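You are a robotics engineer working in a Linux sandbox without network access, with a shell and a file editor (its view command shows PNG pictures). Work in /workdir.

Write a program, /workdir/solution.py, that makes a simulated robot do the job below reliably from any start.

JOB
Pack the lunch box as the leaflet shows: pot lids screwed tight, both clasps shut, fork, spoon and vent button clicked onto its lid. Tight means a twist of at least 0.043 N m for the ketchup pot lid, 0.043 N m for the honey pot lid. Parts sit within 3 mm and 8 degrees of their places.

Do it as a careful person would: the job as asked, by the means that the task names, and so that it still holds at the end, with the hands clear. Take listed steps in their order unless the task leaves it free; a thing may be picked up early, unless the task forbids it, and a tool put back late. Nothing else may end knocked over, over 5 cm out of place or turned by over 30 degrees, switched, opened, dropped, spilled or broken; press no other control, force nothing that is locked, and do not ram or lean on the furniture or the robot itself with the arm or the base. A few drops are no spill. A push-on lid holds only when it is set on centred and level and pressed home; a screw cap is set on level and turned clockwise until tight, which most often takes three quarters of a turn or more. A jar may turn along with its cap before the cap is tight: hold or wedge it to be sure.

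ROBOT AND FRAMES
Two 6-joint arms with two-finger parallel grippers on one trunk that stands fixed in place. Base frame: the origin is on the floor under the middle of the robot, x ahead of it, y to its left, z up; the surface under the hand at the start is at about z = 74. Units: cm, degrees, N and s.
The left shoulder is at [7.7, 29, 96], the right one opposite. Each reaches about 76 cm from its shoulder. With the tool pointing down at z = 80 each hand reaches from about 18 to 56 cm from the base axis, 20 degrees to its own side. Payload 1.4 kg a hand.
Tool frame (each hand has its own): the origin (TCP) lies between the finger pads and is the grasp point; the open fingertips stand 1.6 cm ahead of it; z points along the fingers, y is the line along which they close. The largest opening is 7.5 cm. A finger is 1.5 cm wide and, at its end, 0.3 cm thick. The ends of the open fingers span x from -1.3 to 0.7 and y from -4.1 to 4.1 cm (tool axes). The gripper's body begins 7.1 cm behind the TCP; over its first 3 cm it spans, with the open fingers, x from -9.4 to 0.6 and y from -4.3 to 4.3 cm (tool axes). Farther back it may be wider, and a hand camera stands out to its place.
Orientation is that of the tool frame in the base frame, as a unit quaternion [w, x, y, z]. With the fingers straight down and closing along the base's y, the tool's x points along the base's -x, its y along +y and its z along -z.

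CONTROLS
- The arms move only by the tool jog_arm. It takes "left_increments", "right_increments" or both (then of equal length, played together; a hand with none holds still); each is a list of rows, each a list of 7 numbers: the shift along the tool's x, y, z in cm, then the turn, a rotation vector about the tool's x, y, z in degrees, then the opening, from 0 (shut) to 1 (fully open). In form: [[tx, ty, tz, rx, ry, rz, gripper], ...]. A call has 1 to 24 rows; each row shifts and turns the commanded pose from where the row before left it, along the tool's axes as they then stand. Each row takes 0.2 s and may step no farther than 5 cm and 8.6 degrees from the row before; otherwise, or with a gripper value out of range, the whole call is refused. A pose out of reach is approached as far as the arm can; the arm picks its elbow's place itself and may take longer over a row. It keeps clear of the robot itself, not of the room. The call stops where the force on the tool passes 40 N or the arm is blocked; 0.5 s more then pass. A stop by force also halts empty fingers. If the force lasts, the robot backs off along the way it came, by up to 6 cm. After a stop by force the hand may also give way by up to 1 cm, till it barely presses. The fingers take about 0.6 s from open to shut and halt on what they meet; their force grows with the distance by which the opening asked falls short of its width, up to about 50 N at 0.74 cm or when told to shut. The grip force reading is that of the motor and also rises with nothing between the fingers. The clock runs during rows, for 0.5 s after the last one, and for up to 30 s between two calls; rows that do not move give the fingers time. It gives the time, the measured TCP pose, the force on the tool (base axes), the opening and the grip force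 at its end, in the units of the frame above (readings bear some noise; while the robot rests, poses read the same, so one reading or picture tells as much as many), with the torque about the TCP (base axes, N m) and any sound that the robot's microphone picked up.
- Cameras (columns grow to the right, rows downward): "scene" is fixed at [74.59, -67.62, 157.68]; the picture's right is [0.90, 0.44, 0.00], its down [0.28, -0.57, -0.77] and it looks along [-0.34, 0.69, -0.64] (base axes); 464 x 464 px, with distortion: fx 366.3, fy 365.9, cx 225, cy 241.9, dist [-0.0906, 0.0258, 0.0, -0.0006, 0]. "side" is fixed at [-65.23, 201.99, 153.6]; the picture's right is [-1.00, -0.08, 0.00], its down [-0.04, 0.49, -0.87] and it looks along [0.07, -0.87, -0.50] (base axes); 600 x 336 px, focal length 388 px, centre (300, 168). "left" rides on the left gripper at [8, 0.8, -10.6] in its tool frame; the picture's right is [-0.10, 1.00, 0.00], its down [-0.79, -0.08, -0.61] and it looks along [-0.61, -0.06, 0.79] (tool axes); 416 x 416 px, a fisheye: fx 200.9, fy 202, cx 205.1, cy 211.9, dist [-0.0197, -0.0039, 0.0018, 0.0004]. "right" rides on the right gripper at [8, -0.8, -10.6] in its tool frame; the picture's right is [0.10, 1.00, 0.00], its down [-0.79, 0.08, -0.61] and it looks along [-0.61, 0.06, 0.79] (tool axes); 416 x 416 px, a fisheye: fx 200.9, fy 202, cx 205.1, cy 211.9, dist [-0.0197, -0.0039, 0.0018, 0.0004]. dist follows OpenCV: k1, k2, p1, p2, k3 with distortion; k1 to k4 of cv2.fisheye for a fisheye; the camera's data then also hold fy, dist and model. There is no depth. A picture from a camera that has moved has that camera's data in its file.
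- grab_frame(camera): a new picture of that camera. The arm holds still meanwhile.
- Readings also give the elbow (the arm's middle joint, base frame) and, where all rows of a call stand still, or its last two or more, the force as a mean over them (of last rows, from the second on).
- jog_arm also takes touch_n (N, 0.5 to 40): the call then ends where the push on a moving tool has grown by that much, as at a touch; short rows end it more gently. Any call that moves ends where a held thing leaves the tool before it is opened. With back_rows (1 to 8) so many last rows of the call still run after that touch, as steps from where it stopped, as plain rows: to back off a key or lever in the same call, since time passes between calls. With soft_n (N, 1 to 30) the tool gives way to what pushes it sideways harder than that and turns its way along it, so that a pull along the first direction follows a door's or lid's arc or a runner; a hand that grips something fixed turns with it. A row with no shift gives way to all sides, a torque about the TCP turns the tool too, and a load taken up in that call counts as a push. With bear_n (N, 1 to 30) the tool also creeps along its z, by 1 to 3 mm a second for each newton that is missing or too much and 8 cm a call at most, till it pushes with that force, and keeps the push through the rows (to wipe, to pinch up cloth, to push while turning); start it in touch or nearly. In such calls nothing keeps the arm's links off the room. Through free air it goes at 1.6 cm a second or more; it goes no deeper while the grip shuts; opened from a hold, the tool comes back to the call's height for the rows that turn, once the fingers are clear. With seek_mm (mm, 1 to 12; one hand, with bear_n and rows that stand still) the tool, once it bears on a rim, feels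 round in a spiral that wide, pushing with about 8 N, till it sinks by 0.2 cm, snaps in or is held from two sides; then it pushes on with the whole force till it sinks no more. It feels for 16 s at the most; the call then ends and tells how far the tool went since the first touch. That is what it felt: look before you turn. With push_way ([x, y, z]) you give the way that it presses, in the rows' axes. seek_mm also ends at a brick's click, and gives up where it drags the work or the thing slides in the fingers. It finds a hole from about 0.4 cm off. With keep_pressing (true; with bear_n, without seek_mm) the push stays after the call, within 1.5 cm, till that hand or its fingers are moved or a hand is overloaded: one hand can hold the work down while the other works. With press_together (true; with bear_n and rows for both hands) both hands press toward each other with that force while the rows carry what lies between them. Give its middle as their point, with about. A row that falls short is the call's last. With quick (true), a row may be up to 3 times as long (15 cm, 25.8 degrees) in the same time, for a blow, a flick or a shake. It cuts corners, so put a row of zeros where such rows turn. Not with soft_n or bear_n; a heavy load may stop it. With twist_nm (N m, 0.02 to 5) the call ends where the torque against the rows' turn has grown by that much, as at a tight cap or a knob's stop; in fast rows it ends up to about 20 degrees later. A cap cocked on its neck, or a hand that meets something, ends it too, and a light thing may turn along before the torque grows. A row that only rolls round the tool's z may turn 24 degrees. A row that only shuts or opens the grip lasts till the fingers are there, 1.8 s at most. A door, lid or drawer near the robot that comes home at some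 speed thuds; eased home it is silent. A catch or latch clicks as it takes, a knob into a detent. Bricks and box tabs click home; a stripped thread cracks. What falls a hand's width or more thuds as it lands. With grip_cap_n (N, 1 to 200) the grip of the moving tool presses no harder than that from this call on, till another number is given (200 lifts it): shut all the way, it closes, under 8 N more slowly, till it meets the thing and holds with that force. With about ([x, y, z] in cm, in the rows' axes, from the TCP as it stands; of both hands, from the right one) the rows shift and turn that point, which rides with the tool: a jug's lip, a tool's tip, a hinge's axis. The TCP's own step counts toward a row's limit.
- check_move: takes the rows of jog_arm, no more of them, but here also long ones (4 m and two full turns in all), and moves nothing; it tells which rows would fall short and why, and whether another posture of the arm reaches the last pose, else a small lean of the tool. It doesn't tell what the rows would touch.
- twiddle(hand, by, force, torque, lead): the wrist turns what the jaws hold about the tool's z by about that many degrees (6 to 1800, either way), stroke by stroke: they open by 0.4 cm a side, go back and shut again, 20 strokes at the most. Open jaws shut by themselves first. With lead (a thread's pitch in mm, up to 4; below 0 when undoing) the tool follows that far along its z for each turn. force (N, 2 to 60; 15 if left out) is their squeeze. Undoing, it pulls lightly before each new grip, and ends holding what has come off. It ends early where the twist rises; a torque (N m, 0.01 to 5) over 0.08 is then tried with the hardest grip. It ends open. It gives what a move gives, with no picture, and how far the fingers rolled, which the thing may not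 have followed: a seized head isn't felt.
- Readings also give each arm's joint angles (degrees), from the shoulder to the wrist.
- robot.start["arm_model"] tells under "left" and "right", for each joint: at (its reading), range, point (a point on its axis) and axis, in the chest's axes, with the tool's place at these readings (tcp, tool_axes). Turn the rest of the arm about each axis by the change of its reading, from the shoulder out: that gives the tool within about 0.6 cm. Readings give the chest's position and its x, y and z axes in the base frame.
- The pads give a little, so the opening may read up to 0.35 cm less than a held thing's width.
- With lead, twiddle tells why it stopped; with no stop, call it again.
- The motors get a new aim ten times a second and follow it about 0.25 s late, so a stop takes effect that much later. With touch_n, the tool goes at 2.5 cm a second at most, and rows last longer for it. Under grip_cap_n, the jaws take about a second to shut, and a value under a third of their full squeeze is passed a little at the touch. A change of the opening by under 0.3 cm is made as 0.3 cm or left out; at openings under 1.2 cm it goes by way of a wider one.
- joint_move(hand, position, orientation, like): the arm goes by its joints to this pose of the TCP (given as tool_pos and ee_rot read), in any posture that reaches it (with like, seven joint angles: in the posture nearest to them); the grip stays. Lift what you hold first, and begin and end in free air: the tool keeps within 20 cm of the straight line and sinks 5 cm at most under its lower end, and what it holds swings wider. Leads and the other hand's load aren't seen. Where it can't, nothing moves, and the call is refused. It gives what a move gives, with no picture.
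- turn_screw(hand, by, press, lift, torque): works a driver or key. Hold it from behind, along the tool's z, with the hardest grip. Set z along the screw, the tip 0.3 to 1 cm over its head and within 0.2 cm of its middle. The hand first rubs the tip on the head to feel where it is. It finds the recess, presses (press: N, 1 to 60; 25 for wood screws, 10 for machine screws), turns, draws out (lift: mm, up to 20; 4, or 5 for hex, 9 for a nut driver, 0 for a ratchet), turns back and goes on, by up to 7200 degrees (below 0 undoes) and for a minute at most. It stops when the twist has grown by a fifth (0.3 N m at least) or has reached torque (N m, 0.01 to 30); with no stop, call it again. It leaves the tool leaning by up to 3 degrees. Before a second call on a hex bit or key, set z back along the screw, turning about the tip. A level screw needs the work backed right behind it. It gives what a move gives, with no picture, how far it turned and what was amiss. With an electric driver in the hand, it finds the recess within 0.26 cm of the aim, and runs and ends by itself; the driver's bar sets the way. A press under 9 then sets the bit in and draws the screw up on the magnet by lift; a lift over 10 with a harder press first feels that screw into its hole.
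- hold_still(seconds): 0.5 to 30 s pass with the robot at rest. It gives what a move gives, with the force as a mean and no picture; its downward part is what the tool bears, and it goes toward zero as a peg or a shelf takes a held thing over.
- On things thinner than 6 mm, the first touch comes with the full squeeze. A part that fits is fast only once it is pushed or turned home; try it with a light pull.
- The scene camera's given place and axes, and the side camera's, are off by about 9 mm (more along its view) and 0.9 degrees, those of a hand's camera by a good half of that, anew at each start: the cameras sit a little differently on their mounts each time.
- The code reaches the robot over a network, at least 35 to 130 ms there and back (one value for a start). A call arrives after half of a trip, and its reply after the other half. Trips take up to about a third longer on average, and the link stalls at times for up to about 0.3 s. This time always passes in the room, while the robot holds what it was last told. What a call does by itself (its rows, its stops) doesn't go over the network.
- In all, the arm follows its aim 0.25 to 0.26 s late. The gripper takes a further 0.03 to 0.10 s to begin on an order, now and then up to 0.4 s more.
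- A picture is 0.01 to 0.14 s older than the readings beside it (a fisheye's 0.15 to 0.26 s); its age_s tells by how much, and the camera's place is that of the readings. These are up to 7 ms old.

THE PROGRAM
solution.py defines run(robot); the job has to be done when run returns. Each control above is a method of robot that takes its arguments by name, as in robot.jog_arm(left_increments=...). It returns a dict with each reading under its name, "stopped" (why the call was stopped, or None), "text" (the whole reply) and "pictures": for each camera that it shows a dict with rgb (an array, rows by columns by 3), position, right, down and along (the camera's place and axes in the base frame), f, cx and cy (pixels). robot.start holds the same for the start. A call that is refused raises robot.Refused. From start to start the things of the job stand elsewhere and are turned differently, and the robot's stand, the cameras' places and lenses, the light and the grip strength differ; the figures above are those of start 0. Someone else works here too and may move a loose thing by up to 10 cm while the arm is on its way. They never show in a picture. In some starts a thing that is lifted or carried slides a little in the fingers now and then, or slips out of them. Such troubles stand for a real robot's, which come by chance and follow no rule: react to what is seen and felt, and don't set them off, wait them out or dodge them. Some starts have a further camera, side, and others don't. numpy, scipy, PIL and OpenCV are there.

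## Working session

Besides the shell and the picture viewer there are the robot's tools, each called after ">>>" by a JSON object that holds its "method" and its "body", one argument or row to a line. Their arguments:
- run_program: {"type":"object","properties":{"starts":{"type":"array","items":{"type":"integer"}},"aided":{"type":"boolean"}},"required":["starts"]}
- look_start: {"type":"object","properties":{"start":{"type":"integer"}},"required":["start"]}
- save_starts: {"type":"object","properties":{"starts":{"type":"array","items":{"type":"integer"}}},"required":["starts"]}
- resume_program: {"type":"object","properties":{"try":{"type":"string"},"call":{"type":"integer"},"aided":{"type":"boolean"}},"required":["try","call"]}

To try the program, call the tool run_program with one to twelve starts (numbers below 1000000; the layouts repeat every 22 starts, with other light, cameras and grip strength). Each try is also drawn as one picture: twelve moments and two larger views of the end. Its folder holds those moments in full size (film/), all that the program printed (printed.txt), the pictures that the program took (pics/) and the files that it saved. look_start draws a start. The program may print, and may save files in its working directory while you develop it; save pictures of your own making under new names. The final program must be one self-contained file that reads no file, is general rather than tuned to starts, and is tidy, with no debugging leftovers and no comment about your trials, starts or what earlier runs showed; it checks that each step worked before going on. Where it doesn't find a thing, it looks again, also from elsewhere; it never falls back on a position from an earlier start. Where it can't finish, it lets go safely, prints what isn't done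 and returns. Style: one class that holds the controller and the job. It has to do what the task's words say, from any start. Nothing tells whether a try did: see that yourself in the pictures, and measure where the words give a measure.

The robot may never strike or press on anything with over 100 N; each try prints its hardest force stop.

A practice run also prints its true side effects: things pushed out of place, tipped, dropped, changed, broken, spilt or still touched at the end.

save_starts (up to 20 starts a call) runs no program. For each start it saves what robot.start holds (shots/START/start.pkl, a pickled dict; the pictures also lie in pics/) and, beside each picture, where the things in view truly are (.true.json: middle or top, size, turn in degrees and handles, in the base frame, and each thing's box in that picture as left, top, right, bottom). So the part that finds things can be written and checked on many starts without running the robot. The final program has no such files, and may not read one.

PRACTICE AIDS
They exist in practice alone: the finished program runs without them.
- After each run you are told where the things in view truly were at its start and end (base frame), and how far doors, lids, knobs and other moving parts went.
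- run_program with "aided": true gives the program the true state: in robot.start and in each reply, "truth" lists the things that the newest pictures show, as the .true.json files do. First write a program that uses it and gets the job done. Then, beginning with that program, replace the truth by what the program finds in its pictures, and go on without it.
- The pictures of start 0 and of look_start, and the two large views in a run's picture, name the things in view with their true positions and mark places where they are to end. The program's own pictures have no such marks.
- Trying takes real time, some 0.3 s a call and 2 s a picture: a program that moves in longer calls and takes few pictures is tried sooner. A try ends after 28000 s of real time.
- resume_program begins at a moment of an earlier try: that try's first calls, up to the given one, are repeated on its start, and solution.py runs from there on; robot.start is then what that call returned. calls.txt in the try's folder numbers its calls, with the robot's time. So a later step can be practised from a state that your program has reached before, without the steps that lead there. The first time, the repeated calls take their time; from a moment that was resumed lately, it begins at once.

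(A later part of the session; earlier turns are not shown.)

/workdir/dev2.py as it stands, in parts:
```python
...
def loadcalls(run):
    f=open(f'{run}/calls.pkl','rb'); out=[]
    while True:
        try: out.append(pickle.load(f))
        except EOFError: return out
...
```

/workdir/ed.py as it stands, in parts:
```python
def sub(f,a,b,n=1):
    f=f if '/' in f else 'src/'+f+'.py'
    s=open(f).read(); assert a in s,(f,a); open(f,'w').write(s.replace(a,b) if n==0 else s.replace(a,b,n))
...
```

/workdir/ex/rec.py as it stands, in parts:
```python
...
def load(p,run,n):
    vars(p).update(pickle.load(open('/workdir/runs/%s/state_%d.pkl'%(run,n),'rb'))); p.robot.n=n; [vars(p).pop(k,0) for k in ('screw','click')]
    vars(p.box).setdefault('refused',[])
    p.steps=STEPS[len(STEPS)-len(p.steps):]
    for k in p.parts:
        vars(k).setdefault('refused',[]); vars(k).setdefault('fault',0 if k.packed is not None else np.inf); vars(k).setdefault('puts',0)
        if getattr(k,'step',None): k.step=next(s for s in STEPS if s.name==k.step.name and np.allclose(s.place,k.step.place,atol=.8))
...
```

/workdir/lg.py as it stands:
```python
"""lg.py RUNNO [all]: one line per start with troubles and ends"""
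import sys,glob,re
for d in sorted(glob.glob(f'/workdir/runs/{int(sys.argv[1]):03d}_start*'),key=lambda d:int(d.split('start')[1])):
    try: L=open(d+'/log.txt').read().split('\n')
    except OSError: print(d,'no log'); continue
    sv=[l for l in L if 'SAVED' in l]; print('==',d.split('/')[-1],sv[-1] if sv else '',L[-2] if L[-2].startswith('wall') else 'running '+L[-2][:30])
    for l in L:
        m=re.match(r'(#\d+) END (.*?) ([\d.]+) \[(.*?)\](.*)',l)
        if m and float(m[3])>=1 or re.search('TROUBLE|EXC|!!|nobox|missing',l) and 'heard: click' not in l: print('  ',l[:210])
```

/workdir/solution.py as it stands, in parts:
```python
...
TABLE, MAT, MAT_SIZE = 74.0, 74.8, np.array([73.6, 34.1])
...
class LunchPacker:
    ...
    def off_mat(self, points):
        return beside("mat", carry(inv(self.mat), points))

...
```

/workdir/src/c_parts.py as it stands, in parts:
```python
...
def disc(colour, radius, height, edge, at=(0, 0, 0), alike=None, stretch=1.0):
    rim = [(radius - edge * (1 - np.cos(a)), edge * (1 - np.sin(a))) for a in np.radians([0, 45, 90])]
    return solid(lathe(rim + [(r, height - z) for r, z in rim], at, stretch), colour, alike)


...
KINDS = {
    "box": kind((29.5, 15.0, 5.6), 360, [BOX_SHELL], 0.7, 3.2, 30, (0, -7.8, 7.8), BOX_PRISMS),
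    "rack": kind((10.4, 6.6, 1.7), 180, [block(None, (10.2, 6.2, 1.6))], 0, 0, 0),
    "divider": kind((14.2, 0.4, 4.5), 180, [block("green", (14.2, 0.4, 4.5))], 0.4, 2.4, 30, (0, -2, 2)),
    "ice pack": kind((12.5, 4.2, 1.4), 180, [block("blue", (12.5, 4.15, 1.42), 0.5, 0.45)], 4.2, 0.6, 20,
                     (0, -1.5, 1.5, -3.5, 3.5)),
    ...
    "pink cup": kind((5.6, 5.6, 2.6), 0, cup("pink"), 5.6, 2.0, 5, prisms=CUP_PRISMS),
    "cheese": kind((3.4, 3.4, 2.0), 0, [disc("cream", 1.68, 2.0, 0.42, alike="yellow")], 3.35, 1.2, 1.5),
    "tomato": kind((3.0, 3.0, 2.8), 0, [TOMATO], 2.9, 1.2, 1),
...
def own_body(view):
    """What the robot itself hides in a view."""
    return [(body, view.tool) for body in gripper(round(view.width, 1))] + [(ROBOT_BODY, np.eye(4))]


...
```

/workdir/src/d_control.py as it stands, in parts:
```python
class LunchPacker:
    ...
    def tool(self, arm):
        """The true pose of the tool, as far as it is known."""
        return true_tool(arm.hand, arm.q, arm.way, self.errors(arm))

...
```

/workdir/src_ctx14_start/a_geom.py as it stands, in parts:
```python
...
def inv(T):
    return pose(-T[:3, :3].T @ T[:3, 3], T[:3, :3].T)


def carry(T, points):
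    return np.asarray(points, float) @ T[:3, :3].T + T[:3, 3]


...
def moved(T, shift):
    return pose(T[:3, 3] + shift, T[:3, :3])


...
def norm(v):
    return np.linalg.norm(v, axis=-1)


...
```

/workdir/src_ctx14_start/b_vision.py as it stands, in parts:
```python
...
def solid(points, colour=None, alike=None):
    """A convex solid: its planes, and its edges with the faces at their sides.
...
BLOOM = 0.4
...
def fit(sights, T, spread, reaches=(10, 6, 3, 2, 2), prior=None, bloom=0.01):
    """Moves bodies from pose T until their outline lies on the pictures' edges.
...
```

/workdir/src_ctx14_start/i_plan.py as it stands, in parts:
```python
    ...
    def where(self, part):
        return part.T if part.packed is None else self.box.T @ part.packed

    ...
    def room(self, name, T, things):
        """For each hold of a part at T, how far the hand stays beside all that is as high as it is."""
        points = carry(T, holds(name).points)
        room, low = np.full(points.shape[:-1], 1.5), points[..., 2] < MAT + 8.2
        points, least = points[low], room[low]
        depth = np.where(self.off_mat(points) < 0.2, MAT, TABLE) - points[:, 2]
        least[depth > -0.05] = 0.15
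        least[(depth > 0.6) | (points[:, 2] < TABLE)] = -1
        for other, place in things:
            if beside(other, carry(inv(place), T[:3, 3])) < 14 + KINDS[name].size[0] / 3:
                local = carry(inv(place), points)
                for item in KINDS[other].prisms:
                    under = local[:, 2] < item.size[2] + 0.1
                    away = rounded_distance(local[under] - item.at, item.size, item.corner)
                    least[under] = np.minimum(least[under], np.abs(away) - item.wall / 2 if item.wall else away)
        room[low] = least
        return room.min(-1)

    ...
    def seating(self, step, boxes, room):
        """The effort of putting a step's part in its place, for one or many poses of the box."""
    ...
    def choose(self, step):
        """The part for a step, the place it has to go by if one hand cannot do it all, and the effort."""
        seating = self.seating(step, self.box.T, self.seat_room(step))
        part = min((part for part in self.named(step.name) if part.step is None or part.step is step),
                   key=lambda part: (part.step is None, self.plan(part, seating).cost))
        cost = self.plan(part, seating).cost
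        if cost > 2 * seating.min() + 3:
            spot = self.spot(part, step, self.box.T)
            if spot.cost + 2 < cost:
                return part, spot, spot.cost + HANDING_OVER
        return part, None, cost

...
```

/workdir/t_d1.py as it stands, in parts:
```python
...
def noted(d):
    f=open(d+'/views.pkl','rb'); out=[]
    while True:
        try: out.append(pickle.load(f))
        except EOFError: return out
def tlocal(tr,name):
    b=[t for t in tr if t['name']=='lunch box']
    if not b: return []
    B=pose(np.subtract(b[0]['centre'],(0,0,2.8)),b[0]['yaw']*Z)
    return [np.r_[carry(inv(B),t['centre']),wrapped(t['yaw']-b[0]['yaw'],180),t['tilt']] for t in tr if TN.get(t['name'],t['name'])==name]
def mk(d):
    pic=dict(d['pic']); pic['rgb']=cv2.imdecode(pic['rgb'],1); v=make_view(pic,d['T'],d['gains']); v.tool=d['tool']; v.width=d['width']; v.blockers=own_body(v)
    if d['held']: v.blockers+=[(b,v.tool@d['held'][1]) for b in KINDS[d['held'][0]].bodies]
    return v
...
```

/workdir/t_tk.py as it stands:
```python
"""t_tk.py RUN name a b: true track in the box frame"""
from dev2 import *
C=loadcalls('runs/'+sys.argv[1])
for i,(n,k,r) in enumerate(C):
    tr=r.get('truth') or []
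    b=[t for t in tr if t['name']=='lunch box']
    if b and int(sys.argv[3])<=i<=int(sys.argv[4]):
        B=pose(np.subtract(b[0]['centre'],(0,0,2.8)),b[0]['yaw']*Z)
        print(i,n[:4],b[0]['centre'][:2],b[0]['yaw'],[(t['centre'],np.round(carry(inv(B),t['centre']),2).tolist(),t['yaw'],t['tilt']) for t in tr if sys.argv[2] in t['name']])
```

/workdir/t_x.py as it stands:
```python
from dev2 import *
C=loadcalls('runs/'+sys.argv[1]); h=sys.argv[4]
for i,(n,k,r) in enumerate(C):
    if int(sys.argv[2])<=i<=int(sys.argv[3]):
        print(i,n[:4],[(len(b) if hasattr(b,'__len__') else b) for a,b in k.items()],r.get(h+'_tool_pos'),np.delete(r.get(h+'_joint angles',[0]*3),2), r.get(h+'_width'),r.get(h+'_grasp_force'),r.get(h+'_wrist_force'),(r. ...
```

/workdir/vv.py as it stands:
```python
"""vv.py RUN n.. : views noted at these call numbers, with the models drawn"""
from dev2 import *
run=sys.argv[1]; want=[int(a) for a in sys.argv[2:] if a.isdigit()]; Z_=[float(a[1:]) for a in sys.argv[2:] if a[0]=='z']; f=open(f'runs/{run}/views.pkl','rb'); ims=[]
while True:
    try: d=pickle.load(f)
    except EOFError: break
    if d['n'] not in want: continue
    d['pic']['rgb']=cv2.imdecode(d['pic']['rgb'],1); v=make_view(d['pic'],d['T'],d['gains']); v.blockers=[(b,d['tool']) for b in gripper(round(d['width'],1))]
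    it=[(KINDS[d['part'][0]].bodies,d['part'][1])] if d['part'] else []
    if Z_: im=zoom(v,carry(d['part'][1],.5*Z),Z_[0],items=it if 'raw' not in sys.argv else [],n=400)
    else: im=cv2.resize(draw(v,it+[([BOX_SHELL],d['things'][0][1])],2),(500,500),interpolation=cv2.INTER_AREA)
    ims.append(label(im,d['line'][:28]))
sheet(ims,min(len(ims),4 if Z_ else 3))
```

```bash
cd /workdir && python - <<'E'
from ed import sub
sub('src/i_plan.py',"if cost > 2 * seating.min() + 3:","if cost > 2 * seating.min() + (3 if part.packed is None else 15):")
E
./build.py ex/all.py; cat > t_ch.py <<'E'
from t_d1 import *
name=sys.argv[1]; data=[]
for r in (50,52,53):
  for run in sorted(glob.glob(f'runs/{r:03d}_start*')):
    C=loadcalls(run)
    for d in noted(run):
        if d['part'] and d['part'][0]==name and 'measure' in d['line']:
            tl=tlocal(C[d['n']][2].get('truth',[]),name)
            if tl and norm(tl[0][:2])<13: data.append((mk(d),d,carry(inv(d['tool'])@d['things'][0][1],tl[0][:3])))
mid=KINDS[name].size[2]/2*Z
for rad,h,e,sq in ((1.68,2,.42,.12),(1.71,2.,.42,.12),(1.68,2.06,.42,.12),(1.68,2,.34,.12),(1.68,2,.42,.2),(1.71,2.04,.42,.16)):
    E=[];S=[]
    for v,d,tr in data:
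        v.blockers=own_body(v); b=disc("cream",rad,h,e,at=(1-h/2)*Z,alike="yellow"); sh=min((d['width']+sq)/(2*rad),1); B=[solid(b.points*(1,sh,1),b.colour,b.alike)]
        before=v.tool@moved(d['held'][1],tr-carry(d['held'][1],mid)); axes=np.kron(np.eye(2),v.tool[:3,:3]); sp=axes@np.diag(np.array([.15,.07,.15,1.5,1,1.5])**2)@axes.T
        f=fit([(v,B)],before,sp,(8,5,3,2,2),before,BLOOM); E.append(carry(inv(v.tool)@f.T,mid)-tr); S.append(f.support)
    E=np.array(E); print(rad,h,e,sq,np.median(E,0),E.std(0),np.mean(S).round(3))
E
python t_ch.py cheese
```

```text
2282 lines
1.68 2 0.42 0.12 [ 0.07  0.01 -0.1 ] [0.05 0.05 0.04] 0.909
1.71 2.0 0.42 0.12 [ 0.05  0.01 -0.08] [0.05 0.05 0.04] 0.907
1.68 2.06 0.42 0.12 [ 0.05  0.01 -0.08] [0.05 0.05 0.04] 0.908
1.68 2 0.34 0.12 [ 0.04  0.01 -0.05] [0.04 0.05 0.04] 0.896
1.68 2 0.42 0.2 [ 0.05  0.   -0.08] [0.05 0.05 0.04] 0.923
1.71 2.04 0.42 0.16 [ 0.04  0.   -0.05] [0.04 0.05 0.04] 0.909
```

```bash
cd /workdir && sed -i 's/^for rad,h,e,sq in .*/for rad,h,e,sq in ((1.70,2.04,.38,.22),(1.71,2.04,.38,.27),(1.72,2.06,.42,.3),(1.70,2.02,.35,.22)):/' t_ch.py && python t_ch.py cheese; python - <<'E'
import json,glob
t=json.load(open(glob.glob('shots/0/pics/*scene.true.json')[0] if glob.glob('shots/0/pics/*scene.true.json') else glob.glob('shots/0/**/*.true.json',recursive=True)[0]))
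t=t if isinstance(t,list) else list(t.values())[0]
for x in t: print(x['name'],x.get('size'),end=' | ')
E
```

```text
1.7 2.04 0.38 0.22 [ 0.02  0.01 -0.02] [0.05 0.05 0.04] 0.921
1.71 2.04 0.38 0.27 [0.01 0.01 0.  ] [0.05 0.06 0.04] 0.925
1.72 2.06 0.42 0.3 [0.   0.01 0.  ] [0.05 0.06 0.04] 0.928
1.7 2.02 0.35 0.22 [ 0.01  0.01 -0.01] [0.05 0.05 0.04] 0.917Traceback (most recent call last):
  File "<stdin>", line 4, in <module>
TypeError: 'float' object is not iterable
```

```bash
cd /workdir && cat > t_ch2.py <<'E'
from t_d1 import *
name=sys.argv[1]; data=[]; mid=KINDS[name].size[2]/2*Z
for r in (50,52,53):
  for run in sorted(glob.glob(f'runs/{r:03d}_start*')):
    C=loadcalls(run)
    for d in noted(run):
        if d['part'] and d['part'][0]==name and 'measure' in d['line']:
            tl=[carry(inv(d['tool'])@d['things'][0][1],t[:3]) for t in tlocal(C[d['n']][2].get('truth',[]),name) if norm(t[:2])<13]
            tl=[t for t in tl if norm(t-carry(d['held'][1],mid))<1]
            if tl: data.append((mk(d),d,tl[0]))
print(len(data),np.percentile([d['width'] for _,d,_ in data],[5,50,95]))
for sq in (.12,.25,1):
    E=[];S=[]
    for v,d,tr in data:
        v.blockers=own_body(v); sh=min((d['width']+sq)/KINDS[name].width,1); B=[solid(b.points*(1,sh,1),b.colour,b.alike) for b in KINDS[name].bodies]
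        before=v.tool@moved(d['held'][1],tr-carry(d['held'][1],mid)); axes=np.kron(np.eye(2),v.tool[:3,:3]); sp=axes@np.diag(np.array([.15,.07,.15,1.5,4,1.5])**2)@axes.T
        f=fit([(v,B)],before,sp,(8,5,3,2,2),before,BLOOM); E.append(carry(inv(v.tool)@f.T,mid)-tr); S.append(f.support)
    E=np.array(E); print(sq,np.median(E,0),E.std(0),np.mean(S).round(3))
E
python t_ch2.py bread; python t_ch2.py tomato
```

```text
48 [2.93 3.24 3.44]
0.12 [0.01 0.03 0.03] [0.07 0.05 0.06] 0.826
0.25 [-0.02  0.03  0.13] [0.08 0.05 0.08] 0.797
1 [-0.02  0.02  0.12] [0.08 0.06 0.09] 0.713
31 [2.65 2.84 2.93]
0.12 [-0.01  0.02  0.03] [0.05 0.05 0.04] 0.817
0.25 [-0.02  0.01  0.03] [0.05 0.05 0.05] 0.813
1 [-0.02  0.01  0.03] [0.05 0.05 0.05] 0.804
```

```bash
cd /workdir && python - <<'E'
from ed import sub
sub('src/c_parts.py','disc("cream", 1.68, 2.0, 0.42, alike="yellow")','disc("cream", 1.71, 2.04, 0.38, alike="yellow")')
E
./build.py ex/all.py; python ll.py 53_35 760 960 "PLAN|locate|TROUBLE|down|picked|END|found|sunk" | cut -c1-160; python lg.py 53 2>/dev/null | grep -i "start3[1567]" -A4 | cut -c1-170 | head -30
```

```text
2282 lines
#762 PLAN vent button left 0.81 7.00 1.50
#765 locate vent button [-.20 .09 -.04 -.13 -.18 -1.39] 0.03 0.93 0.31
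#782 TROUBLE the fingers do not get down beside the vent button pick:1784 < fetch:1884 < put:1908 < pack:1899 < attempt:2219
#832 PLAN vent button left 0.81 7.00 1.50
#834 locate vent button [-.06 .07 -.08 .01 .16 4.40] 0.09 0.96 0.32
#851 TROUBLE the fingers do not get down beside the vent button pick:1784 < fetch:1884 < put:1908 < pack:1899 < attempt:2219
#901 PLAN vent button left 0.81 7.00 1.50
#903 locate vent button [-.07 .05 -.10 -.01 -.11 -1.53] 0.03 0.91 0.18
#906 down [-.11 .03 -.00 -.27 -.34 .17]
#907 picked [-.21 .07 -.04 -.20 -.30 .09] 1.88 27.40
#919 sunk [-.04 -.01 -.02 .20 .62 -.06]
#926 END vent button 0.25 [-.00 .02 -.01 -.43 .64 1.04] [-8.08 .03 6.20 101.0 .00]
#926 PLAN spoon left 0.06 0.00 1.50
#928 locate spoon [-.01 -.08 -.11 .01 .10 -.48] 0.06 0.99 0.19
#930 down [-.20 .04 -.04 -.04 -.04 -.40]
#931 picked [-.23 .09 -.06 -.03 .00 -.30] 1.22 33.60
#946 sunk [-.09 -.02 .14 .98 .40 .09]
#953 END spoon 0.77 [0.01 -.01 -.11 -1.64 .19 .22] [-.05 -4.40 6.20 .00 .00]
#953 PLAN fork left 0.24 7.00 1.50
#955 locate fork [-.17 .07 -.32 .17 .22 -.16] 0.15 0.96 0.31
#959 down [-.11 .14 .05 -.11 -.12 -.33]
#960 picked [-.15 .22 .10 .07 .01 -.36] 1.22 30.30
== 053_start31 #1014 SAVED end wall 2347 cpu 93 mem 269
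   #346 TROUBLE the purple cup is not where it was locate:1670 < approach:1766 < pick:1775 < fetch:1884 < put:1908
   #516 !! [] stopped in row 3 (right hand): the held thing left the tool; the commanded pose is now the measured one
   #522 TROUBLE the tomato is not in its place confirm:1693 < put:1920 < pack:1899 < attempt:2219
   #569 missing tomato [36.9 -6.16 75.6]
--
== 053_start35 #1003 SAVED end wall 2294 cpu 90 mem 270
   #378 END purple cup 1.36 [0.14 .26 .12 -.26 .01 1.08] [0.14 -3.40 .40 -63.0 .00]
   #782 TROUBLE the fingers do not get down beside the vent button pick:1784 < fetch:1884 < put:1908 < pack:1899 < attempt:2219
   #851 TROUBLE the fingers do not get down beside the vent button pick:1784 < fetch:1884 < put:1908 < pack:1899 < attempt:2219
== 053_start36 #736 SAVED end wall 1811 cpu 79 mem 271
   #39 TROUBLE the pictures of the box do not agree survey:1270 < attempt:2219
== 053_start37 #814 SAVED end wall 2079 cpu 90 mem 270
   #303 END ice pack 1.25 [0.27 .06 .09 .71 3.47 -.40] [-7.50 -.03 .40 .00 .00]
```

```bash
cd /workdir && python t_x.py 053_start35 765 783 left | cut -c1-150; python t_x.py 053_start35 903 907 left | cut -c1-150; python t_tk.py 053_start35 vent 765 790 | cut -c1-150 | awk 'NR%6==1'; python vv.py 053_start35 765 834 903
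```

```text
765 grab [4] None [0 0] None None None 
766 chec [3] None [0 0] None None None 
767 jog_ [7] [21.85, 19.42, 76.54] [ 34.7  21.7 136.9  28.2  91.1  -0.1] 3.99 0.0 [0.4, -0.2, 6.5] 
768 jog_ [2] [21.92, 19.37, 76.54] [ 34.7  21.7 136.9  28.1  91.2  -0.1] 3.99 0.0 [0.3, 0.5, 1.6] 
769 jog_ [2] [21.96, 19.41, 76.54] [ 34.5  21.7 136.9  28.   91.1  -0.1] 3.99 0.1 [0.7, -1.1, 0.3] 
770 jog_ [2] [21.96, 19.4, 76.54] [ 34.5  21.7 136.9  28.   91.1  -0.1] 3.99 0.0 [-0.3, 0.3, 1.8] 
771 jog_ [2] [21.96, 19.4, 76.54] [ 34.5  21.7 136.9  28.   91.1  -0.1] 3.99 0.1 [-0.6, 0.7, 1.6] 
772 jog_ [2] [21.96, 19.4, 76.54] [ 34.5  21.7 136.9  28.   91.1  -0.1] 3.99 0.0 [0.0, -0.1, 1.4] 
773 jog_ [2] [21.96, 19.4, 76.54] [ 34.5  21.7 136.9  28.   91.1  -0.1] 3.99 0.0 [-0.5, 0.4, 1.2] 
774 jog_ [2] [21.96, 19.4, 76.54] [ 34.5  21.7 136.9  28.   91.1  -0.1] 3.99 0.1 [0.3, 1.1, 1.1] 
775 jog_ [2] [21.96, 19.4, 76.54] [ 34.5  21.7 136.9  28.   91.1  -0.1] 3.99 0.0 [-0.5, -0.2, 1.5] 
776 jog_ [2] [21.96, 19.4, 76.54] [ 34.5  21.7 136.9  28.   91.1  -0.1] 3.99 0.0 [-0.2, -0.2, 1.4] 
777 jog_ [2] [21.96, 19.4, 76.54] [ 34.5  21.7 136.9  28.   91.1  -0.1] 3.99 0.0 [0.0, 0.1, 2.2] 
778 jog_ [2] [21.84, 19.48, 76.58] [ 34.6  22.  136.6  28.6  91.1  -0.1] 3.99 0.2 [-0.4, -0.1, 5.4] 
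779 jog_ [2] [21.84, 19.51, 76.57] [ 34.6  22.6 136.1  29.3  91.2  -0.2] 3.99 0.0 [-2.3, 0.2, 8.5] 
780 jog_ [2] [21.87, 19.47, 76.53] [ 34.7  23.1 135.5  29.7  91.2  -0.1] 3.99 0.1 [-0.6, -1.0, 14.6] 
781 jog_ [2] [21.86, 19.47, 76.49] [ 34.8  23.8 134.9  30.4  91.4   0. ] 3.99 0.0 [1.3, -2.2, 19.5] 
782 jog_ [2] [21.66, 19.57, 76.45] [ 34.8  24.6 134.3  31.4  91.4   0.1] 3.99 0.0 [1.6, -4.1, 22.0] 
783 jog_ [200, 10] [20.96, 20.39, 84.16] [ 34.3  11.5 129.4  51.8  91.5  -0.6] 3.99 0.0 [-1.3, -0.6, -2.4] 
903 grab [4] None [0 0] None None None 
904 chec [3] None [0 0] None None None 
905 jog_ [7] [21.44, 19.57, 75.93] [ 29.4  22.2 138.7  26.   89.   15.6] 3.99 0.1 [-0.1, 0.0, 2.2] 
906 jog_ [2] [21.52, 19.51, 75.83] [ 29.5  22.3 138.7  25.5  88.9  15.7] 3.99 0.0 [2.0, -0.1, 0.5] 
907 jog_ [30, 5] [21.42, 19.55, 75.81] [ 29.5  22.3 139.   25.4  89.   15.7] 1.88 27.4 [4.5, 0.6, 0.3] 
765 grab [39.9, 2.0] -68.0 [([21.7, 19.6, 74.7], [-23.14, -10.28, -0.1], 59.0, 0)]
771 jog_ [39.9, 2.0] -68.0 [([21.7, 19.6, 74.7], [-23.14, -10.28, -0.1], 59.0, 0)]
777 jog_ [39.9, 2.0] -68.0 [([21.7, 19.6, 74.7], [-23.14, -10.28, -0.1], 59.0, 0)]
783 jog_ [39.9, 2.0] -68.0 [([21.7, 19.6, 74.7], [-23.14, -10.28, -0.1], 59.0, 0)]
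789 grab [39.9, 2.0] -68.0 [([21.7, 19.6, 74.7], [-23.14, -10.28, -0.1], 59.0, 0)]
```

View /workdir/v/a.png

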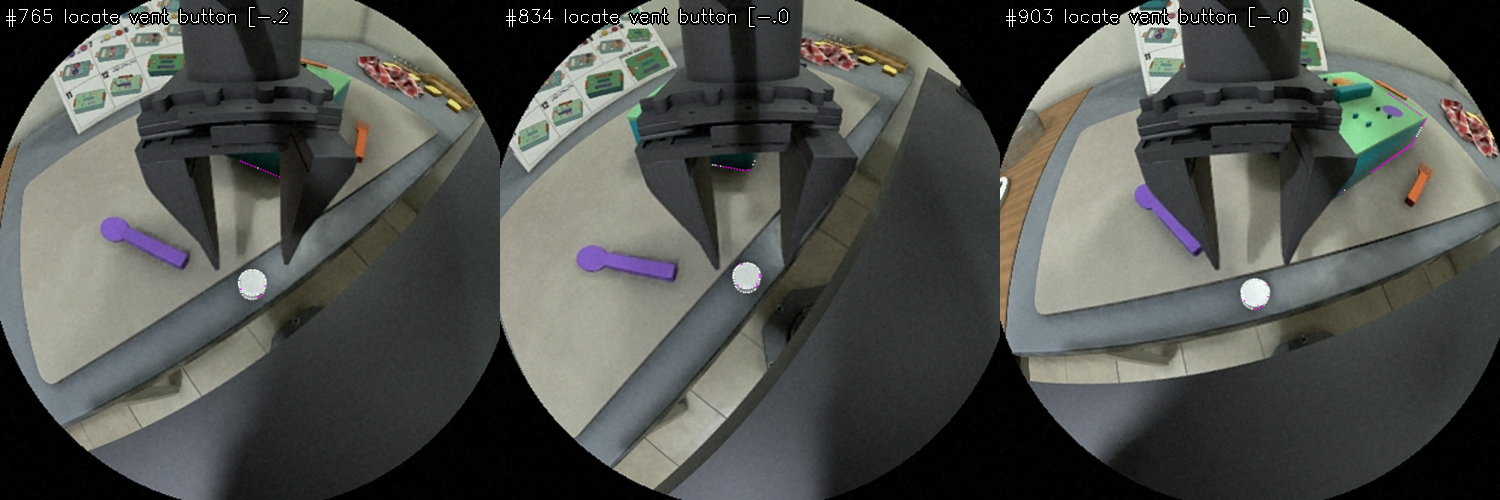

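```bash
cd /workdir && python - <<'E'
from ed import sub
sub('src/i_plan.py','''        points, least = points[low], room[low]
        depth = np.where(self.off_mat(points) < 0.2, MAT, TABLE) - points[:, 2]
        least[depth > -0.05] = 0.15
        least[(depth > 0.6) | (points[:, 2] < TABLE)] = -1
''','''        points = points[low]
        beyond = self.off_mat(points) - 0.2
        least = np.where(points[:, 2] < MAT + 0.05, np.clip(beyond, 0.15, 1.5), 1.5)
        least[points[:, 2] < np.where(beyond < 0, MAT - 0.6, TABLE)] = -1
''')
E
./build.py ex/all.py; python -m pyflakes solution.py 2>/dev/null | head; df -h . | tail -1
```

```text
2282 lines
/dev/vda        252G  6.1G   76G   8% /
```

>>> {"method": "run_program", "body": {
  "starts": [38,39,40,41,42,43,44,45],
  "aided": true
}}

```text
start 38: the program ran to its end; ended at 1236 s after 758 calls; force stops 0; side effects: none; picture: runs/054_start38/film.png
truly, at the start (base frame, cm): lunch box middle [54.1, -8.3, 77.6], turned -93.0 degrees; divider middle [53.6, -28.6, 77.5], turned -93.0 degrees; divider middle [53.4, -33.0, 77.5], turned -93.0 degrees; ice pack middle [47.2, -44.1, 75.5], turned -180.0 degrees; egg bread finger middle [36.4, -33.0, 75.6], turned -90.0 degrees; egg bread finger middle [38.8, -42.7, 75.6], turned -40.0 degrees; pink snack cup middle [32.3, -16.4, 76.1], turned 172.0 degrees; purple snack cup middle [27.3, -23.8, 75.9], turned 9.0 degrees; cherry tomato middle [41.4, -26.2, 76.2], turned -93.0 degrees; round cheese middle [26.7, -8.5, 75.0], turned 8.0 degrees; ketchup pot middle [35.7, -9.6, 76.5], turned -85.0 degrees; honey pot middle [28.3, 7.6, 76.2], turned -157.0 degrees; lunch box lid middle [51.9, 20.3, 76.2], turned -3.0 degrees; ketchup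 pot lid middle [33.5, 14.4, 75.4], turned -112.0 degrees; honey pot lid middle [32.4, 25.8, 75.4], turned -162.0 degrees; lunch fork middle [42.3, 0.3, 75.3], turned -93.0 degrees
truly, at the end (base frame, cm): lunch box middle [41.0, -5.8, 77.6], turned -90.0 degrees; divider middle [41.0, -9.6, 77.4], turned -90.0 degrees; divider middle [41.0, -1.9, 77.4], turned -90.0 degrees; ice pack middle [40.9, 2.1, 75.9], turned -90.0 degrees; egg bread finger middle [40.9, 2.1, 77.4], turned -88.0 degrees; egg bread finger middle [41.0, 2.1, 79.0], turned -88.0 degrees; pink snack cup middle [44.6, -5.7, 76.5], turned 139.0 degrees; purple snack cup middle [37.3, -5.7, 76.5], turned -54.0 degrees; ketchup pot middle [44.6, -13.5, 76.9], turned 113.0 degrees; honey pot middle [37.5, -13.5, 76.9], turned -92.0 degrees; lunch box lid middle [41.1, -5.8, 81.4], turned -90.0 degrees; ketchup pot lid middle [44.6, -13.5, 78.3], turned 9.0 degrees; honey pot lid middle [37.5, -13.5, 78.3], turned -54.0 degrees; lunch fork middle [45.5, -5.8, 81.6], turned -89.0 degrees; lunch spoon middle [36.7, -5.9, 81.6], turned -90.0 degrees; vent button middle [41.0, 2.2, 81.7], turned 7.0 degrees
truly, parts that move: left lunch box clasp turns from 0 (shut) to 100 (open) degrees: 100 at the start, 100 to 100 on the way, 100 at the end; right lunch box clasp turns from 0 (shut) to 100 (open) degrees: 100 at the start, 100 to 100 on the way, 100 at the end
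The lunch box is packed.

start 39: the program ran to its end; ended at 1545 s after 928 calls; force stops 0; side effects: none; picture: runs/054_start39/film.png
truly, at the start (base frame, cm): lunch box middle [55.5, -1.4, 77.6], turned 104.0 degrees; divider middle [55.5, -27.8, 77.5], turned -89.0 degrees; divider middle [55.6, -32.2, 77.5], turned -89.0 degrees; ice pack middle [63.9, -42.8, 75.5], turned 176.0 degrees; egg bread finger middle [29.5, -42.0, 75.4], turned -168.0 degrees; egg bread finger middle [43.8, -44.2, 75.6], turned -163.0 degrees; pink snack cup middle [51.2, -20.7, 76.1], turned -148.0 degrees; purple snack cup middle [32.9, -31.9, 76.1], turned 108.0 degrees; cherry tomato middle [43.2, -26.3, 76.2], turned -89.0 degrees; round cheese middle [37.2, -20.3, 75.8], turned 37.0 degrees; ketchup pot middle [30.8, -22.9, 76.5], turned -91.0 degrees; honey pot middle [34.1, 7.5, 76.5], turned -89.0 degrees; lunch box lid middle [54.4, 28.0, 76.0], turned 157.0 degrees; ketchup pot lid middle [34.4, 13.5, 75.4], turned -4.0 degrees; honey pot lid middle [29.8, 20.9, 75.4], turned 47.0 degrees; lunch fork middle [42.1, 0.2, 75.3], turned -89.0 degrees
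truly, at the end (base frame, cm): lunch box middle [43.3, -1.2, 77.6], turned 64.0 degrees; divider middle [41.5, -4.7, 77.4], turned -116.0 degrees; divider middle [44.9, 2.3, 77.4], turned -116.0 degrees; pink snack cup middle [39.9, 0.5, 76.5], turned -101.0 degrees; honey pot middle [49.9, 4.2, 76.9], turned 63.0 degrees; lunch box lid middle [43.2, -1.1, 81.4], turned 64.0 degrees; ketchup pot lid middle [43.3, 7.3, 78.3], turned 151.0 degrees; honey pot lid middle [49.9, 4.2, 78.3], turned -137.0 degrees; lunch fork middle [39.3, 0.8, 81.6], turned 64.0 degrees; lunch spoon middle [47.2, -3.0, 81.6], turned 64.0 degrees; vent button middle [39.8, -8.3, 81.7], turned -54.0 degrees; left lunch box clasp middle [38.0, -12.1, 80.3], turned to -0.0 degrees (shut 0.0, open 100.0); egg carrier middle [52.5, 52.5, 77.0], turned -90.0 degrees; divider stand middle [55.5, -30.0, 75.7], turned -88.0 degrees; right lunch box clasp middle [48.5, 9.7, 80.3], turned to -0.0 degrees (shut 0.0, open 100.0); red napkin middle [50.6, -62.2, 75.6], its own corners [[46.7, -65.0, 74.1], [41.1, -58.5, 74.1], [48.7, -52.6, 75.0], [61.6, -71.2, 74.1]], 27% lying open
truly, parts that move: left lunch box clasp turns from 0 (shut) to 100 (open) degrees: -0 at the start, -0 to -0 on the way, -0 at the end; right lunch box clasp turns from 0 (shut) to 100 (open) degrees: -0 at the start, -0 to -0 on the way, -0 at the end
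Trying again: the fingers missed the vent button.
Trying again: the box is not where it was.
The lunch box is packed.

start 40: the program ran to its end; ended at 1594 s after 1005 calls; force stops 0; side effects: none; picture: runs/054_start40/film.png
truly, at the start (base frame, cm): lunch box middle [56.3, 3.6, 77.6], turned -80.0 degrees; divider middle [53.7, -20.4, 77.5], turned -92.0 degrees; divider middle [53.6, -24.8, 77.5], turned -92.0 degrees; ice pack middle [49.4, -33.8, 75.5], turned 89.0 degrees; egg bread finger middle [36.6, -25.1, 75.6], turned -89.0 degrees; egg bread finger middle [33.7, -37.5, 75.4], turned 168.0 degrees; pink snack cup middle [34.1, -8.0, 76.1], turned -92.0 degrees; purple snack cup middle [33.8, -16.8, 76.1], turned -92.0 degrees; cherry tomato middle [41.5, -18.2, 76.2], turned -92.0 degrees; round cheese middle [30.0, 0.1, 75.8], turned 8.0 degrees; ketchup pot middle [36.3, 6.7, 76.5], turned 133.0 degrees; honey pot middle [34.3, 16.0, 76.5], turned -92.0 degrees; lunch box lid middle [40.4, 37.3, 76.0], turned -179.0 degrees; ketchup pot lid middle [42.6, 24.6, 75.4], turned -159.0 degrees; honey pot lid middle [27.8, 23.0, 75.0], turned 93.0 degrees; lunch fork middle [41.8, 8.3, 75.3], turned -92.0 degrees
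truly, at the end (base frame, cm): lunch box middle [42.3, -1.0, 77.6], turned -112.0 degrees; ice pack middle [45.3, 6.3, 75.9], turned -112.0 degrees; egg bread finger middle [45.3, 6.4, 77.4], turned 68.0 degrees; pink snack cup middle [45.6, -2.3, 76.5], turned -4.0 degrees; ketchup pot middle [42.8, -9.5, 76.9], turned 120.0 degrees; honey pot middle [36.0, -6.7, 76.9], turned 68.0 degrees; lunch box lid middle [42.3, -1.0, 81.4], turned -112.0 degrees; ketchup pot lid middle [42.8, -9.5, 78.3], turned -30.0 degrees; honey pot lid middle [36.0, -6.7, 78.3], turned -22.0 degrees; lunch fork middle [46.4, -2.7, 81.6], turned -112.0 degrees; lunch spoon middle [38.3, 0.6, 81.6], turned -112.0 degrees; vent button middle [45.3, 6.4, 81.7], turned -139.0 degrees; right lunch box clasp middle [37.8, -12.2, 80.3], turned to -0.0 degrees (shut 0.0, open 100.0); red napkin middle [50.6, -52.2, 75.6], its own corners [[46.7, -55.0, 74.1], [41.1, -48.5, 74.1], [48.7, -42.6, 75.0], [61.6, -61.2, 74.1]], 27% lying open; divider stand middle [53.6, -22.4, 75.7], turned -92.0 degrees; left lunch box clasp middle [46.9, 10.3, 80.3], turned to -0.0 degrees (shut 0.0, open 100.0)
truly, parts that move: right lunch box clasp turns from 0 (shut) to 100 (open) degrees: -0 at the start, -0 to -0 on the way, -0 at the end; left lunch box clasp turns from 0 (shut) to 100 (open) degrees: -0 at the start, -0 to -0 on the way, -0 at the end
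Trying again: the box's way is no longer clear.
Trying again: the box's way is no longer clear.
The lunch box is packed.

start 41: the program ran to its end; ended at 1593 s after 1025 calls; force stops 0; side effects: lunch tomato broken; picture: runs/054_start41/film.png
truly, at the start (base frame, cm): lunch box middle [54.5, 7.2, 77.6], turned -90.0 degrees; divider middle [54.9, -13.1, 77.5], turned -90.0 degrees; divider middle [54.9, -17.5, 77.5], turned -90.0 degrees; ice pack middle [47.7, -23.5, 75.5], turned 94.0 degrees; egg bread finger middle [31.3, -30.5, 75.4], turned -141.0 degrees; egg bread finger middle [46.8, -30.8, 75.3], turned 92.0 degrees; pink snack cup middle [35.0, -1.2, 76.1], turned -90.0 degrees; purple snack cup middle [32.1, 7.6, 76.1], turned 170.0 degrees; cherry tomato middle [42.6, -11.3, 76.2], turned -90.0 degrees; round cheese middle [28.6, -16.8, 75.5], turned -160.0 degrees; ketchup pot middle [34.5, 15.3, 76.5], turned -90.0 degrees; honey pot middle [31.2, 24.9, 76.5], turned -106.0 degrees; lunch box lid middle [51.1, 35.7, 76.2], turned 0.0 degrees; ketchup pot lid middle [33.8, 30.8, 75.4], turned -90.0 degrees; honey pot lid middle [35.3, 43.0, 75.4], turned 111.0 degrees; lunch fork middle [42.3, 15.2, 75.3], turned -90.0 degrees
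truly, at the end (base frame, cm): lunch box middle [39.7, 3.7, 77.6], turned -91.0 degrees; divider middle [39.5, -0.2, 77.4], turned -91.0 degrees; divider middle [39.6, 7.5, 77.4], turned -91.0 degrees; ice pack middle [39.7, 11.4, 75.9], turned 89.0 degrees; egg bread finger middle [39.7, 11.3, 77.4], turned 92.0 degrees; pink snack cup middle [43.2, 3.7, 76.5], turned -43.0 degrees; purple snack cup middle [35.9, 3.7, 76.5], turned 136.0 degrees; ketchup pot middle [43.2, -4.2, 76.9], turned 13.0 degrees; honey pot middle [36.0, -4.1, 76.9], turned 42.0 degrees; lunch box lid middle [39.6, 3.7, 81.4], turned -91.0 degrees; ketchup pot lid middle [43.2, -4.2, 78.3], turned 62.0 degrees; honey pot lid middle [36.0, -4.1, 78.3], turned -100.0 degrees; lunch fork middle [44.0, 3.7, 81.6], turned -91.0 degrees; lunch spoon middle [35.2, 3.8, 81.6], turned -91.0 degrees; vent button middle [39.7, 11.7, 81.7], turned 71.0 degrees; left lunch box clasp middle [39.8, 15.8, 80.3], turned to -0.0 degrees (shut 0.0, open 100.0)
truly, parts that move: left lunch box clasp turns from 0 (shut) to 100 (open) degrees: 100 at the start, -0 to 100 on the way, -0 at the end
Trying again: the ice pack has slipped out of the fingers.
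Trying again: the bread has slipped out of the fingers.
Trying again: the bread is out of reach.
The lunch box is packed.

start 42: the program ran to its end; ended at 1383 s after 827 calls; force stops 0; side effects: none; picture: runs/054_start42/film.png
truly, at the start (base frame, cm): lunch box middle [54.4, 1.8, 77.6], turned -105.0 degrees; divider middle [54.1, -21.2, 77.5], turned -90.0 degrees; divider middle [54.1, -25.6, 77.5], turned -90.0 degrees; ice pack middle [56.7, -36.8, 75.5], turned 166.0 degrees; egg bread finger middle [37.1, -26.3, 75.6], turned -87.0 degrees; egg bread finger middle [33.6, -37.9, 75.5], turned -147.0 degrees; pink snack cup middle [34.2, -9.3, 76.1], turned -90.0 degrees; purple snack cup middle [34.1, -18.1, 76.1], turned -90.0 degrees; cherry tomato middle [41.8, -19.3, 76.2], turned -90.0 degrees; round cheese middle [55.0, -15.5, 75.8], turned -13.0 degrees; ketchup pot middle [36.7, 15.9, 76.5], turned 177.0 degrees; honey pot middle [29.6, 15.5, 76.5], turned 35.0 degrees; lunch box lid middle [50.3, 27.6, 76.2], turned 0.0 degrees; ketchup pot lid middle [27.8, 3.1, 75.2], turned -17.0 degrees; honey pot lid middle [29.6, 40.2, 74.6], turned 104.0 degrees; lunch fork middle [41.6, 7.2, 75.3], turned -90.0 degrees
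truly, at the end (base frame, cm): lunch box middle [44.0, 0.4, 77.6], turned -66.0 degrees; divider middle [45.5, -3.2, 77.4], turned -66.0 degrees; divider middle [42.3, 3.9, 77.4], turned -66.0 degrees; egg bread finger middle [40.8, 7.4, 77.4], turned -67.0 degrees; pink snack cup middle [47.2, 1.7, 76.5], turned -7.0 degrees; purple snack cup middle [40.6, -1.1, 76.5], turned -83.0 degrees; ketchup pot middle [50.4, -5.3, 76.9], turned -176.0 degrees; honey pot middle [43.8, -8.1, 76.9], turned -137.0 degrees; lunch box lid middle [43.9, 0.3, 81.4], turned -66.0 degrees; honey pot lid middle [43.8, -8.1, 78.3], turned 162.0 degrees; lunch fork middle [47.9, 2.1, 81.6], turned -66.0 degrees; lunch spoon middle [39.9, -1.4, 81.6], turned -66.0 degrees; vent button middle [40.7, 7.6, 81.7], turned 83.0 degrees; left lunch box clasp middle [39.1, 11.5, 80.3], turned to -0.0 degrees (shut 0.0, open 100.0); red napkin middle [50.6, -52.2, 75.6], its own corners [[46.7, -55.0, 74.1], [41.1, -48.5, 74.1], [48.7, -42.6, 75.0], [61.6, -61.2, 74.1]], 27% lying open; divider stand middle [54.1, -22.8, 75.7], turned -90.0 degrees
truly, parts that move: left lunch box clasp turns from 0 (shut) to 100 (open) degrees: -0 at the start, -0 to -0 on the way, -0 at the end
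Trying again: the box's way is no longer clear.
Trying again: the spoon is not where it was.
The lunch box is packed.

start 43: the program ran to its end; ended at 1354 s after 853 calls; force stops 0; side effects: none; picture: runs/054_start43/film.png
truly, at the start (base frame, cm): lunch box middle [50.9, 1.0, 77.6], turned 78.0 degrees; divider middle [48.5, -19.5, 77.5], turned -91.0 degrees; divider middle [48.5, -23.9, 77.5], turned -91.0 degrees; ice pack middle [48.2, -34.6, 75.5], turned -8.0 degrees; egg bread finger middle [26.8, -36.9, 75.3], turned 87.0 degrees; egg bread finger middle [38.2, -36.1, 75.6], turned 147.0 degrees; pink snack cup middle [28.7, -7.4, 76.1], turned -91.0 degrees; purple snack cup middle [22.0, -16.7, 75.8], turned 55.0 degrees; cherry tomato middle [36.3, -17.5, 76.2], turned -91.0 degrees; round cheese middle [42.5, 17.7, 75.8], turned 4.0 degrees; ketchup pot middle [31.6, -23.7, 76.5], turned 140.0 degrees; honey pot middle [28.5, 8.6, 76.5], turned -5.0 degrees; lunch box lid middle [51.7, 35.5, 76.0], turned 87.0 degrees; ketchup pot lid middle [29.1, 1.8, 75.4], turned -9.0 degrees; honey pot lid middle [24.9, 38.3, 75.1], turned 79.0 degrees; lunch fork middle [36.1, 9.0, 75.3], turned -91.0 degrees
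truly, at the end (base frame, cm): lunch box middle [41.1, 0.9, 77.6], turned 91.0 degrees; divider middle [41.0, 4.8, 77.4], turned -89.0 degrees; divider middle [41.2, -2.9, 77.4], turned -89.0 degrees; egg bread finger middle [41.2, -6.9, 79.0], turned 91.0 degrees; egg bread finger middle [41.1, -6.9, 77.4], turned 91.0 degrees; pink snack cup middle [37.4, 0.9, 76.5], turned 7.0 degrees; purple snack cup middle [44.4, 0.9, 76.5], turned 62.0 degrees; round cheese middle [44.6, 0.9, 76.6], turned -115.0 degrees; ketchup pot middle [37.4, 8.6, 76.9], turned -52.0 degrees; honey pot middle [44.6, 8.8, 76.9], turned -136.0 degrees; lunch box lid middle [41.0, 0.9, 81.4], turned 91.0 degrees; honey pot lid middle [44.6, 8.8, 78.3], turned 176.0 degrees; lunch fork middle [36.6, 0.9, 81.6], turned 91.0 degrees; lunch spoon middle [45.4, 1.0, 81.6], turned 90.0 degrees; vent button middle [41.1, -7.1, 81.7], turned 163.0 degrees; red napkin middle [45.6, -52.2, 75.6], its own corners [[41.7, -55.0, 74.1], [36.1, -48.5, 74.1], [43.7, -42.6, 75.0], [56.6, -61.2, 74.1]], 27% lying open
The lunch box is packed.

start 44: the program ran to its end; ended at 1238 s after 792 calls; force stops 0; side effects: none; picture: runs/054_start44/film.png
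truly, at the start (base frame, cm): lunch box middle [50.6, 1.6, 77.6], turned -96.0 degrees; divider middle [51.0, -15.3, 77.5], turned -88.0 degrees; divider middle [51.2, -19.7, 77.5], turned -88.0 degrees; ice pack middle [48.3, -29.3, 75.5], turned -177.0 degrees; egg bread finger middle [58.5, -28.2, 75.6], turned -102.0 degrees; egg bread finger middle [41.5, -28.1, 75.6], turned 163.0 degrees; pink snack cup middle [30.5, 4.2, 76.1], turned -113.0 degrees; purple snack cup middle [28.2, -10.7, 76.1], turned 140.0 degrees; cherry tomato middle [38.7, -13.9, 76.2], turned -88.0 degrees; round cheese middle [53.8, 19.0, 75.8], turned -90.0 degrees; ketchup pot middle [38.6, 21.8, 76.5], turned 92.0 degrees; honey pot middle [25.4, 36.5, 76.5], turned 170.0 degrees; lunch box lid middle [45.6, 33.3, 76.2], turned 2.0 degrees; ketchup pot lid middle [23.7, 29.4, 75.2], turned -61.0 degrees; honey pot lid middle [26.3, 45.4, 74.6], turned 23.0 degrees; lunch fork middle [37.5, 12.6, 75.3], turned -88.0 degrees
truly, at the end (base frame, cm): lunch box middle [40.2, 2.0, 77.6], turned -67.0 degrees; divider middle [41.6, -1.6, 77.4], turned -67.0 degrees; divider middle [38.7, 5.6, 77.4], turned -67.0 degrees; egg bread finger middle [37.1, 9.1, 79.0], turned -67.0 degrees; egg bread finger middle [37.1, 9.0, 77.4], turned 113.0 degrees; pink snack cup middle [43.6, 3.4, 76.5], turned -147.0 degrees; purple snack cup middle [36.9, 0.6, 76.5], turned 116.0 degrees; round cheese middle [36.9, 0.6, 76.6], turned -112.0 degrees; ketchup pot middle [46.4, -3.8, 76.9], turned -159.0 degrees; honey pot middle [39.8, -6.7, 76.9], turned 143.0 degrees; lunch box lid middle [40.1, 2.0, 81.4], turned -67.0 degrees; honey pot lid middle [39.8, -6.7, 78.3], turned -25.0 degrees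; lunch fork middle [44.2, 3.7, 81.6], turned -67.0 degrees; lunch spoon middle [36.0, 0.3, 81.6], turned -68.0 degrees; vent button middle [37.0, 9.4, 81.7], turned -1.0 degrees; left lunch box clasp middle [35.5, 13.1, 80.3], turned to -0.0 degrees (shut 0.0, open 100.0)
truly, parts that move: left lunch box clasp turns from 0 (shut) to 100 (open) degrees: -0 at the start, -0 to -0 on the way, -0 at the end
The lunch box is packed.

start 45: the program ran to its end; ended at 1388 s after 939 calls; force stops 0; side effects: none; picture: runs/054_start45/film.png
truly, at the start (base frame, cm): lunch box middle [55.4, -9.6, 77.6], turned -88.0 degrees; divider middle [56.4, -29.9, 77.5], turned -88.0 degrees; divider middle [56.5, -34.3, 77.5], turned -88.0 degrees; ice pack middle [63.1, -41.8, 75.5], turned -71.0 degrees; egg bread finger middle [32.4, -47.2, 75.5], turned 125.0 degrees; egg bread finger middle [42.4, -44.8, 75.6], turned -12.0 degrees; pink snack cup middle [30.3, -35.1, 75.9], turned -157.0 degrees; purple snack cup middle [38.6, -35.1, 76.1], turned 89.0 degrees; cherry tomato middle [44.1, -28.4, 76.2], turned -88.0 degrees; round cheese middle [35.6, -11.8, 75.8], turned -177.0 degrees; ketchup pot middle [31.6, -1.3, 76.5], turned -97.0 degrees; honey pot middle [35.0, 5.3, 76.5], turned -88.0 degrees; lunch box lid middle [52.8, 24.6, 76.1], turned 4.0 degrees; ketchup pot lid middle [31.2, 13.7, 75.4], turned 167.0 degrees; honey pot lid middle [30.1, 19.9, 75.4], turned 0.0 degrees; lunch fork middle [43.0, -2.0, 75.3], turned -88.0 degrees
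truly, at the end (base frame, cm): lunch box middle [42.0, -7.0, 77.6], turned -103.0 degrees; divider middle [42.8, -3.2, 77.4], turned -103.0 degrees; divider middle [41.1, -10.8, 77.4], turned -103.0 degrees; ice pack middle [43.9, 0.6, 75.9], turned -104.0 degrees; egg bread finger middle [43.7, 0.7, 77.4], turned 77.0 degrees; egg bread finger middle [43.7, 0.8, 79.0], turned 77.0 degrees; pink snack cup middle [45.4, -7.8, 76.5], turned -127.0 degrees; purple snack cup middle [38.5, -6.0, 76.5], turned 91.0 degrees; cherry tomato middle [45.6, -7.8, 77.0], turned 3.0 degrees; round cheese middle [38.5, -5.8, 76.6], turned 138.0 degrees; ketchup pot middle [43.7, -15.4, 76.9], turned -25.0 degrees; honey pot middle [36.7, -13.7, 76.9], turned -31.0 degrees; lunch box lid middle [41.9, -7.0, 81.4], turned -103.0 degrees; ketchup pot lid middle [43.7, -15.4, 78.3], turned -57.0 degrees; honey pot lid middle [36.7, -13.7, 78.3], turned -156.0 degrees; lunch fork middle [46.2, -8.0, 81.6], turned -103.0 degrees
The lunch box is packed.
```

```bash
cd /workdir; python t_fin.py 54 | cut -c1-330; python lg.py 54 | cut -c1-190; grep -h "shut\|click" runs/054_start38/log.txt | cut -c1-170
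```

```text
054_start38 n 759 t 1236 trbl 0 | The lunch box is packed. | cheese [-.1  .2 -. ] 0/0
054_start39 n 929 t 1545 trbl 2 | The lunch box is packed. | vent ? ; spoon?
054_start40 n 1006 t 1593 trbl 2 | The lunch box is packed. | vent ?
054_start41 n 1026 t 1593 trbl 3 | The lunch box is packed. | bread [ .2  -.13 -.04] 3/0
054_start42 n 828 t 1383 trbl 2 | The lunch box is packed. | bread [ .15 -.21 -.06] 1/0 ; vent ? ; spoon?
054_start43 n 854 t 1353 trbl 0 | The lunch box is packed. | purple cup [-.06  .3   .  ] 0/0 ; vent ?
054_start44 n 793 t 1238 trbl 0 | The lunch box is packed. | vent ?
054_start45 n 940 t 1387 trbl 0 | The lunch box is packed. | cheese [-.38 -.08 -.  ] 0/0 ; vent ? ; spoon?
== 054_start38 #757 SAVED end wall 1844 cpu 73 mem 268
== 054_start39 #927 SAVED end wall 2172 cpu 93 mem 269
   #708 TROUBLE the fingers missed the vent button pick:1794 < fetch:1888 < put:1912 < pack:1903 < attempt:2201
   #758 nobox (np.float32(0.40575266), np.float32(71.41247))
   #758 nobox (np.float32(0.35058028), np.float32(61.00097))
   #758 nobox (np.float32(0.38351297), np.float32(67.11477))
   #758 TROUBLE the box is not where it was seen_box:1708 < look_again:1297 < attempt:2200
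   #864 END spoon 1.17 [-.31 .09 .06 -2.05 .73 .13]
== 054_start40 #1004 SAVED end wall 2164 cpu 97 mem 269
   #182 TROUBLE the box's way is no longer clear bring_box:1871 < pack:1901 < attempt:2201
   #209 TROUBLE the box's way is no longer clear bring_box:1871 < pack:1901 < attempt:2201
   #831 END box lid 1.52 [0.03 -.22 .20 -1.67 -.07 .22] [0.11 -.28 5.20 .00 2.00]
   #867 END box lid 1.43 [0.26 -.00 .30 .27 -1.20 .26] [0.32 .02 5.20 1.00 1.00]
== 054_start41 #1023 SAVED end wall 2149 cpu 86 mem 270
   #272 !! [] stopped in row 4 (right hand): the held thing left the tool; the commanded pose is now the measured one
   #272 TROUBLE the ice pack has slipped out of the fingers lose:929 < send:909 < go:974 < lift:1806 < fetch:1889
   #410 !! [] stopped in row 4 (right hand): the held thing left the tool; the commanded pose is now the measured one
   #410 TROUBLE the bread has slipped out of the fingers lose:929 < send:909 < go:974 < lift:1806 < fetch:1889
   #461 TROUBLE the bread is out of reach allowed_plan:1753 < approach:1759 < pick:1777 < fetch:1888 < put:1912
   #563 END bread 1.40 [0.30 -.25 .01 -1.11 -1.58 .53] [-7.50 -.30 3.40 .00 .00] [-7.60 -.10 1.80 -177.0 .00]
== 054_start42 #826 SAVED end wall 1940 cpu 82 mem 269
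   #124 TROUBLE the box's way is no longer clear bring_box:1871 < pack:1901 < attempt:2201
   #721 TROUBLE the spoon is not where it was locate:1672 < approach:1768 < pick:1777 < fetch:1888 < put:1912
== 054_start43 #852 SAVED end wall 2016 cpu 83 mem 269
   #663 END box lid 1.49 [0.09 .24 .26 1.64 .00 -.35] [0.10 .20 5.20 -1.00 2.00]
== 054_start44 #791 SAVED end wall 1797 cpu 72 mem 269
== 054_start45 #938 SAVED end wall 2067 cpu 79 mem 271
   #306 END bread 1.21 [-.18 .29 .04 -1.24 .08 .49] [-7.77 -.15 1.80 -179.0 .00] [-8.05 .19 3.40 -180.0 .00]
   #371 END bread 1.78 [0.04 .50 -.11 1.53 .30 -.14] [-7.86 -.17 1.80 -180.0 .00] [-7.92 .53 3.40 -180.0 .00]
   #539 END cheese 1.33 [-.34 -.14 .04 1.09 .98 -1.12] [-.36 -3.78 .80 -119.0 .00]
#649 !! ['heard: click, click'] 
#652 shut (np.float32(0.5886485), np.float32(200.72914)) {1: 90.0, -1: np.float64(90.0)} 2
#653 shut (np.float32(0.6859718), np.float32(243.51999)) {1: np.float64(90.0), -1: np.float64(90.0)} 2
```

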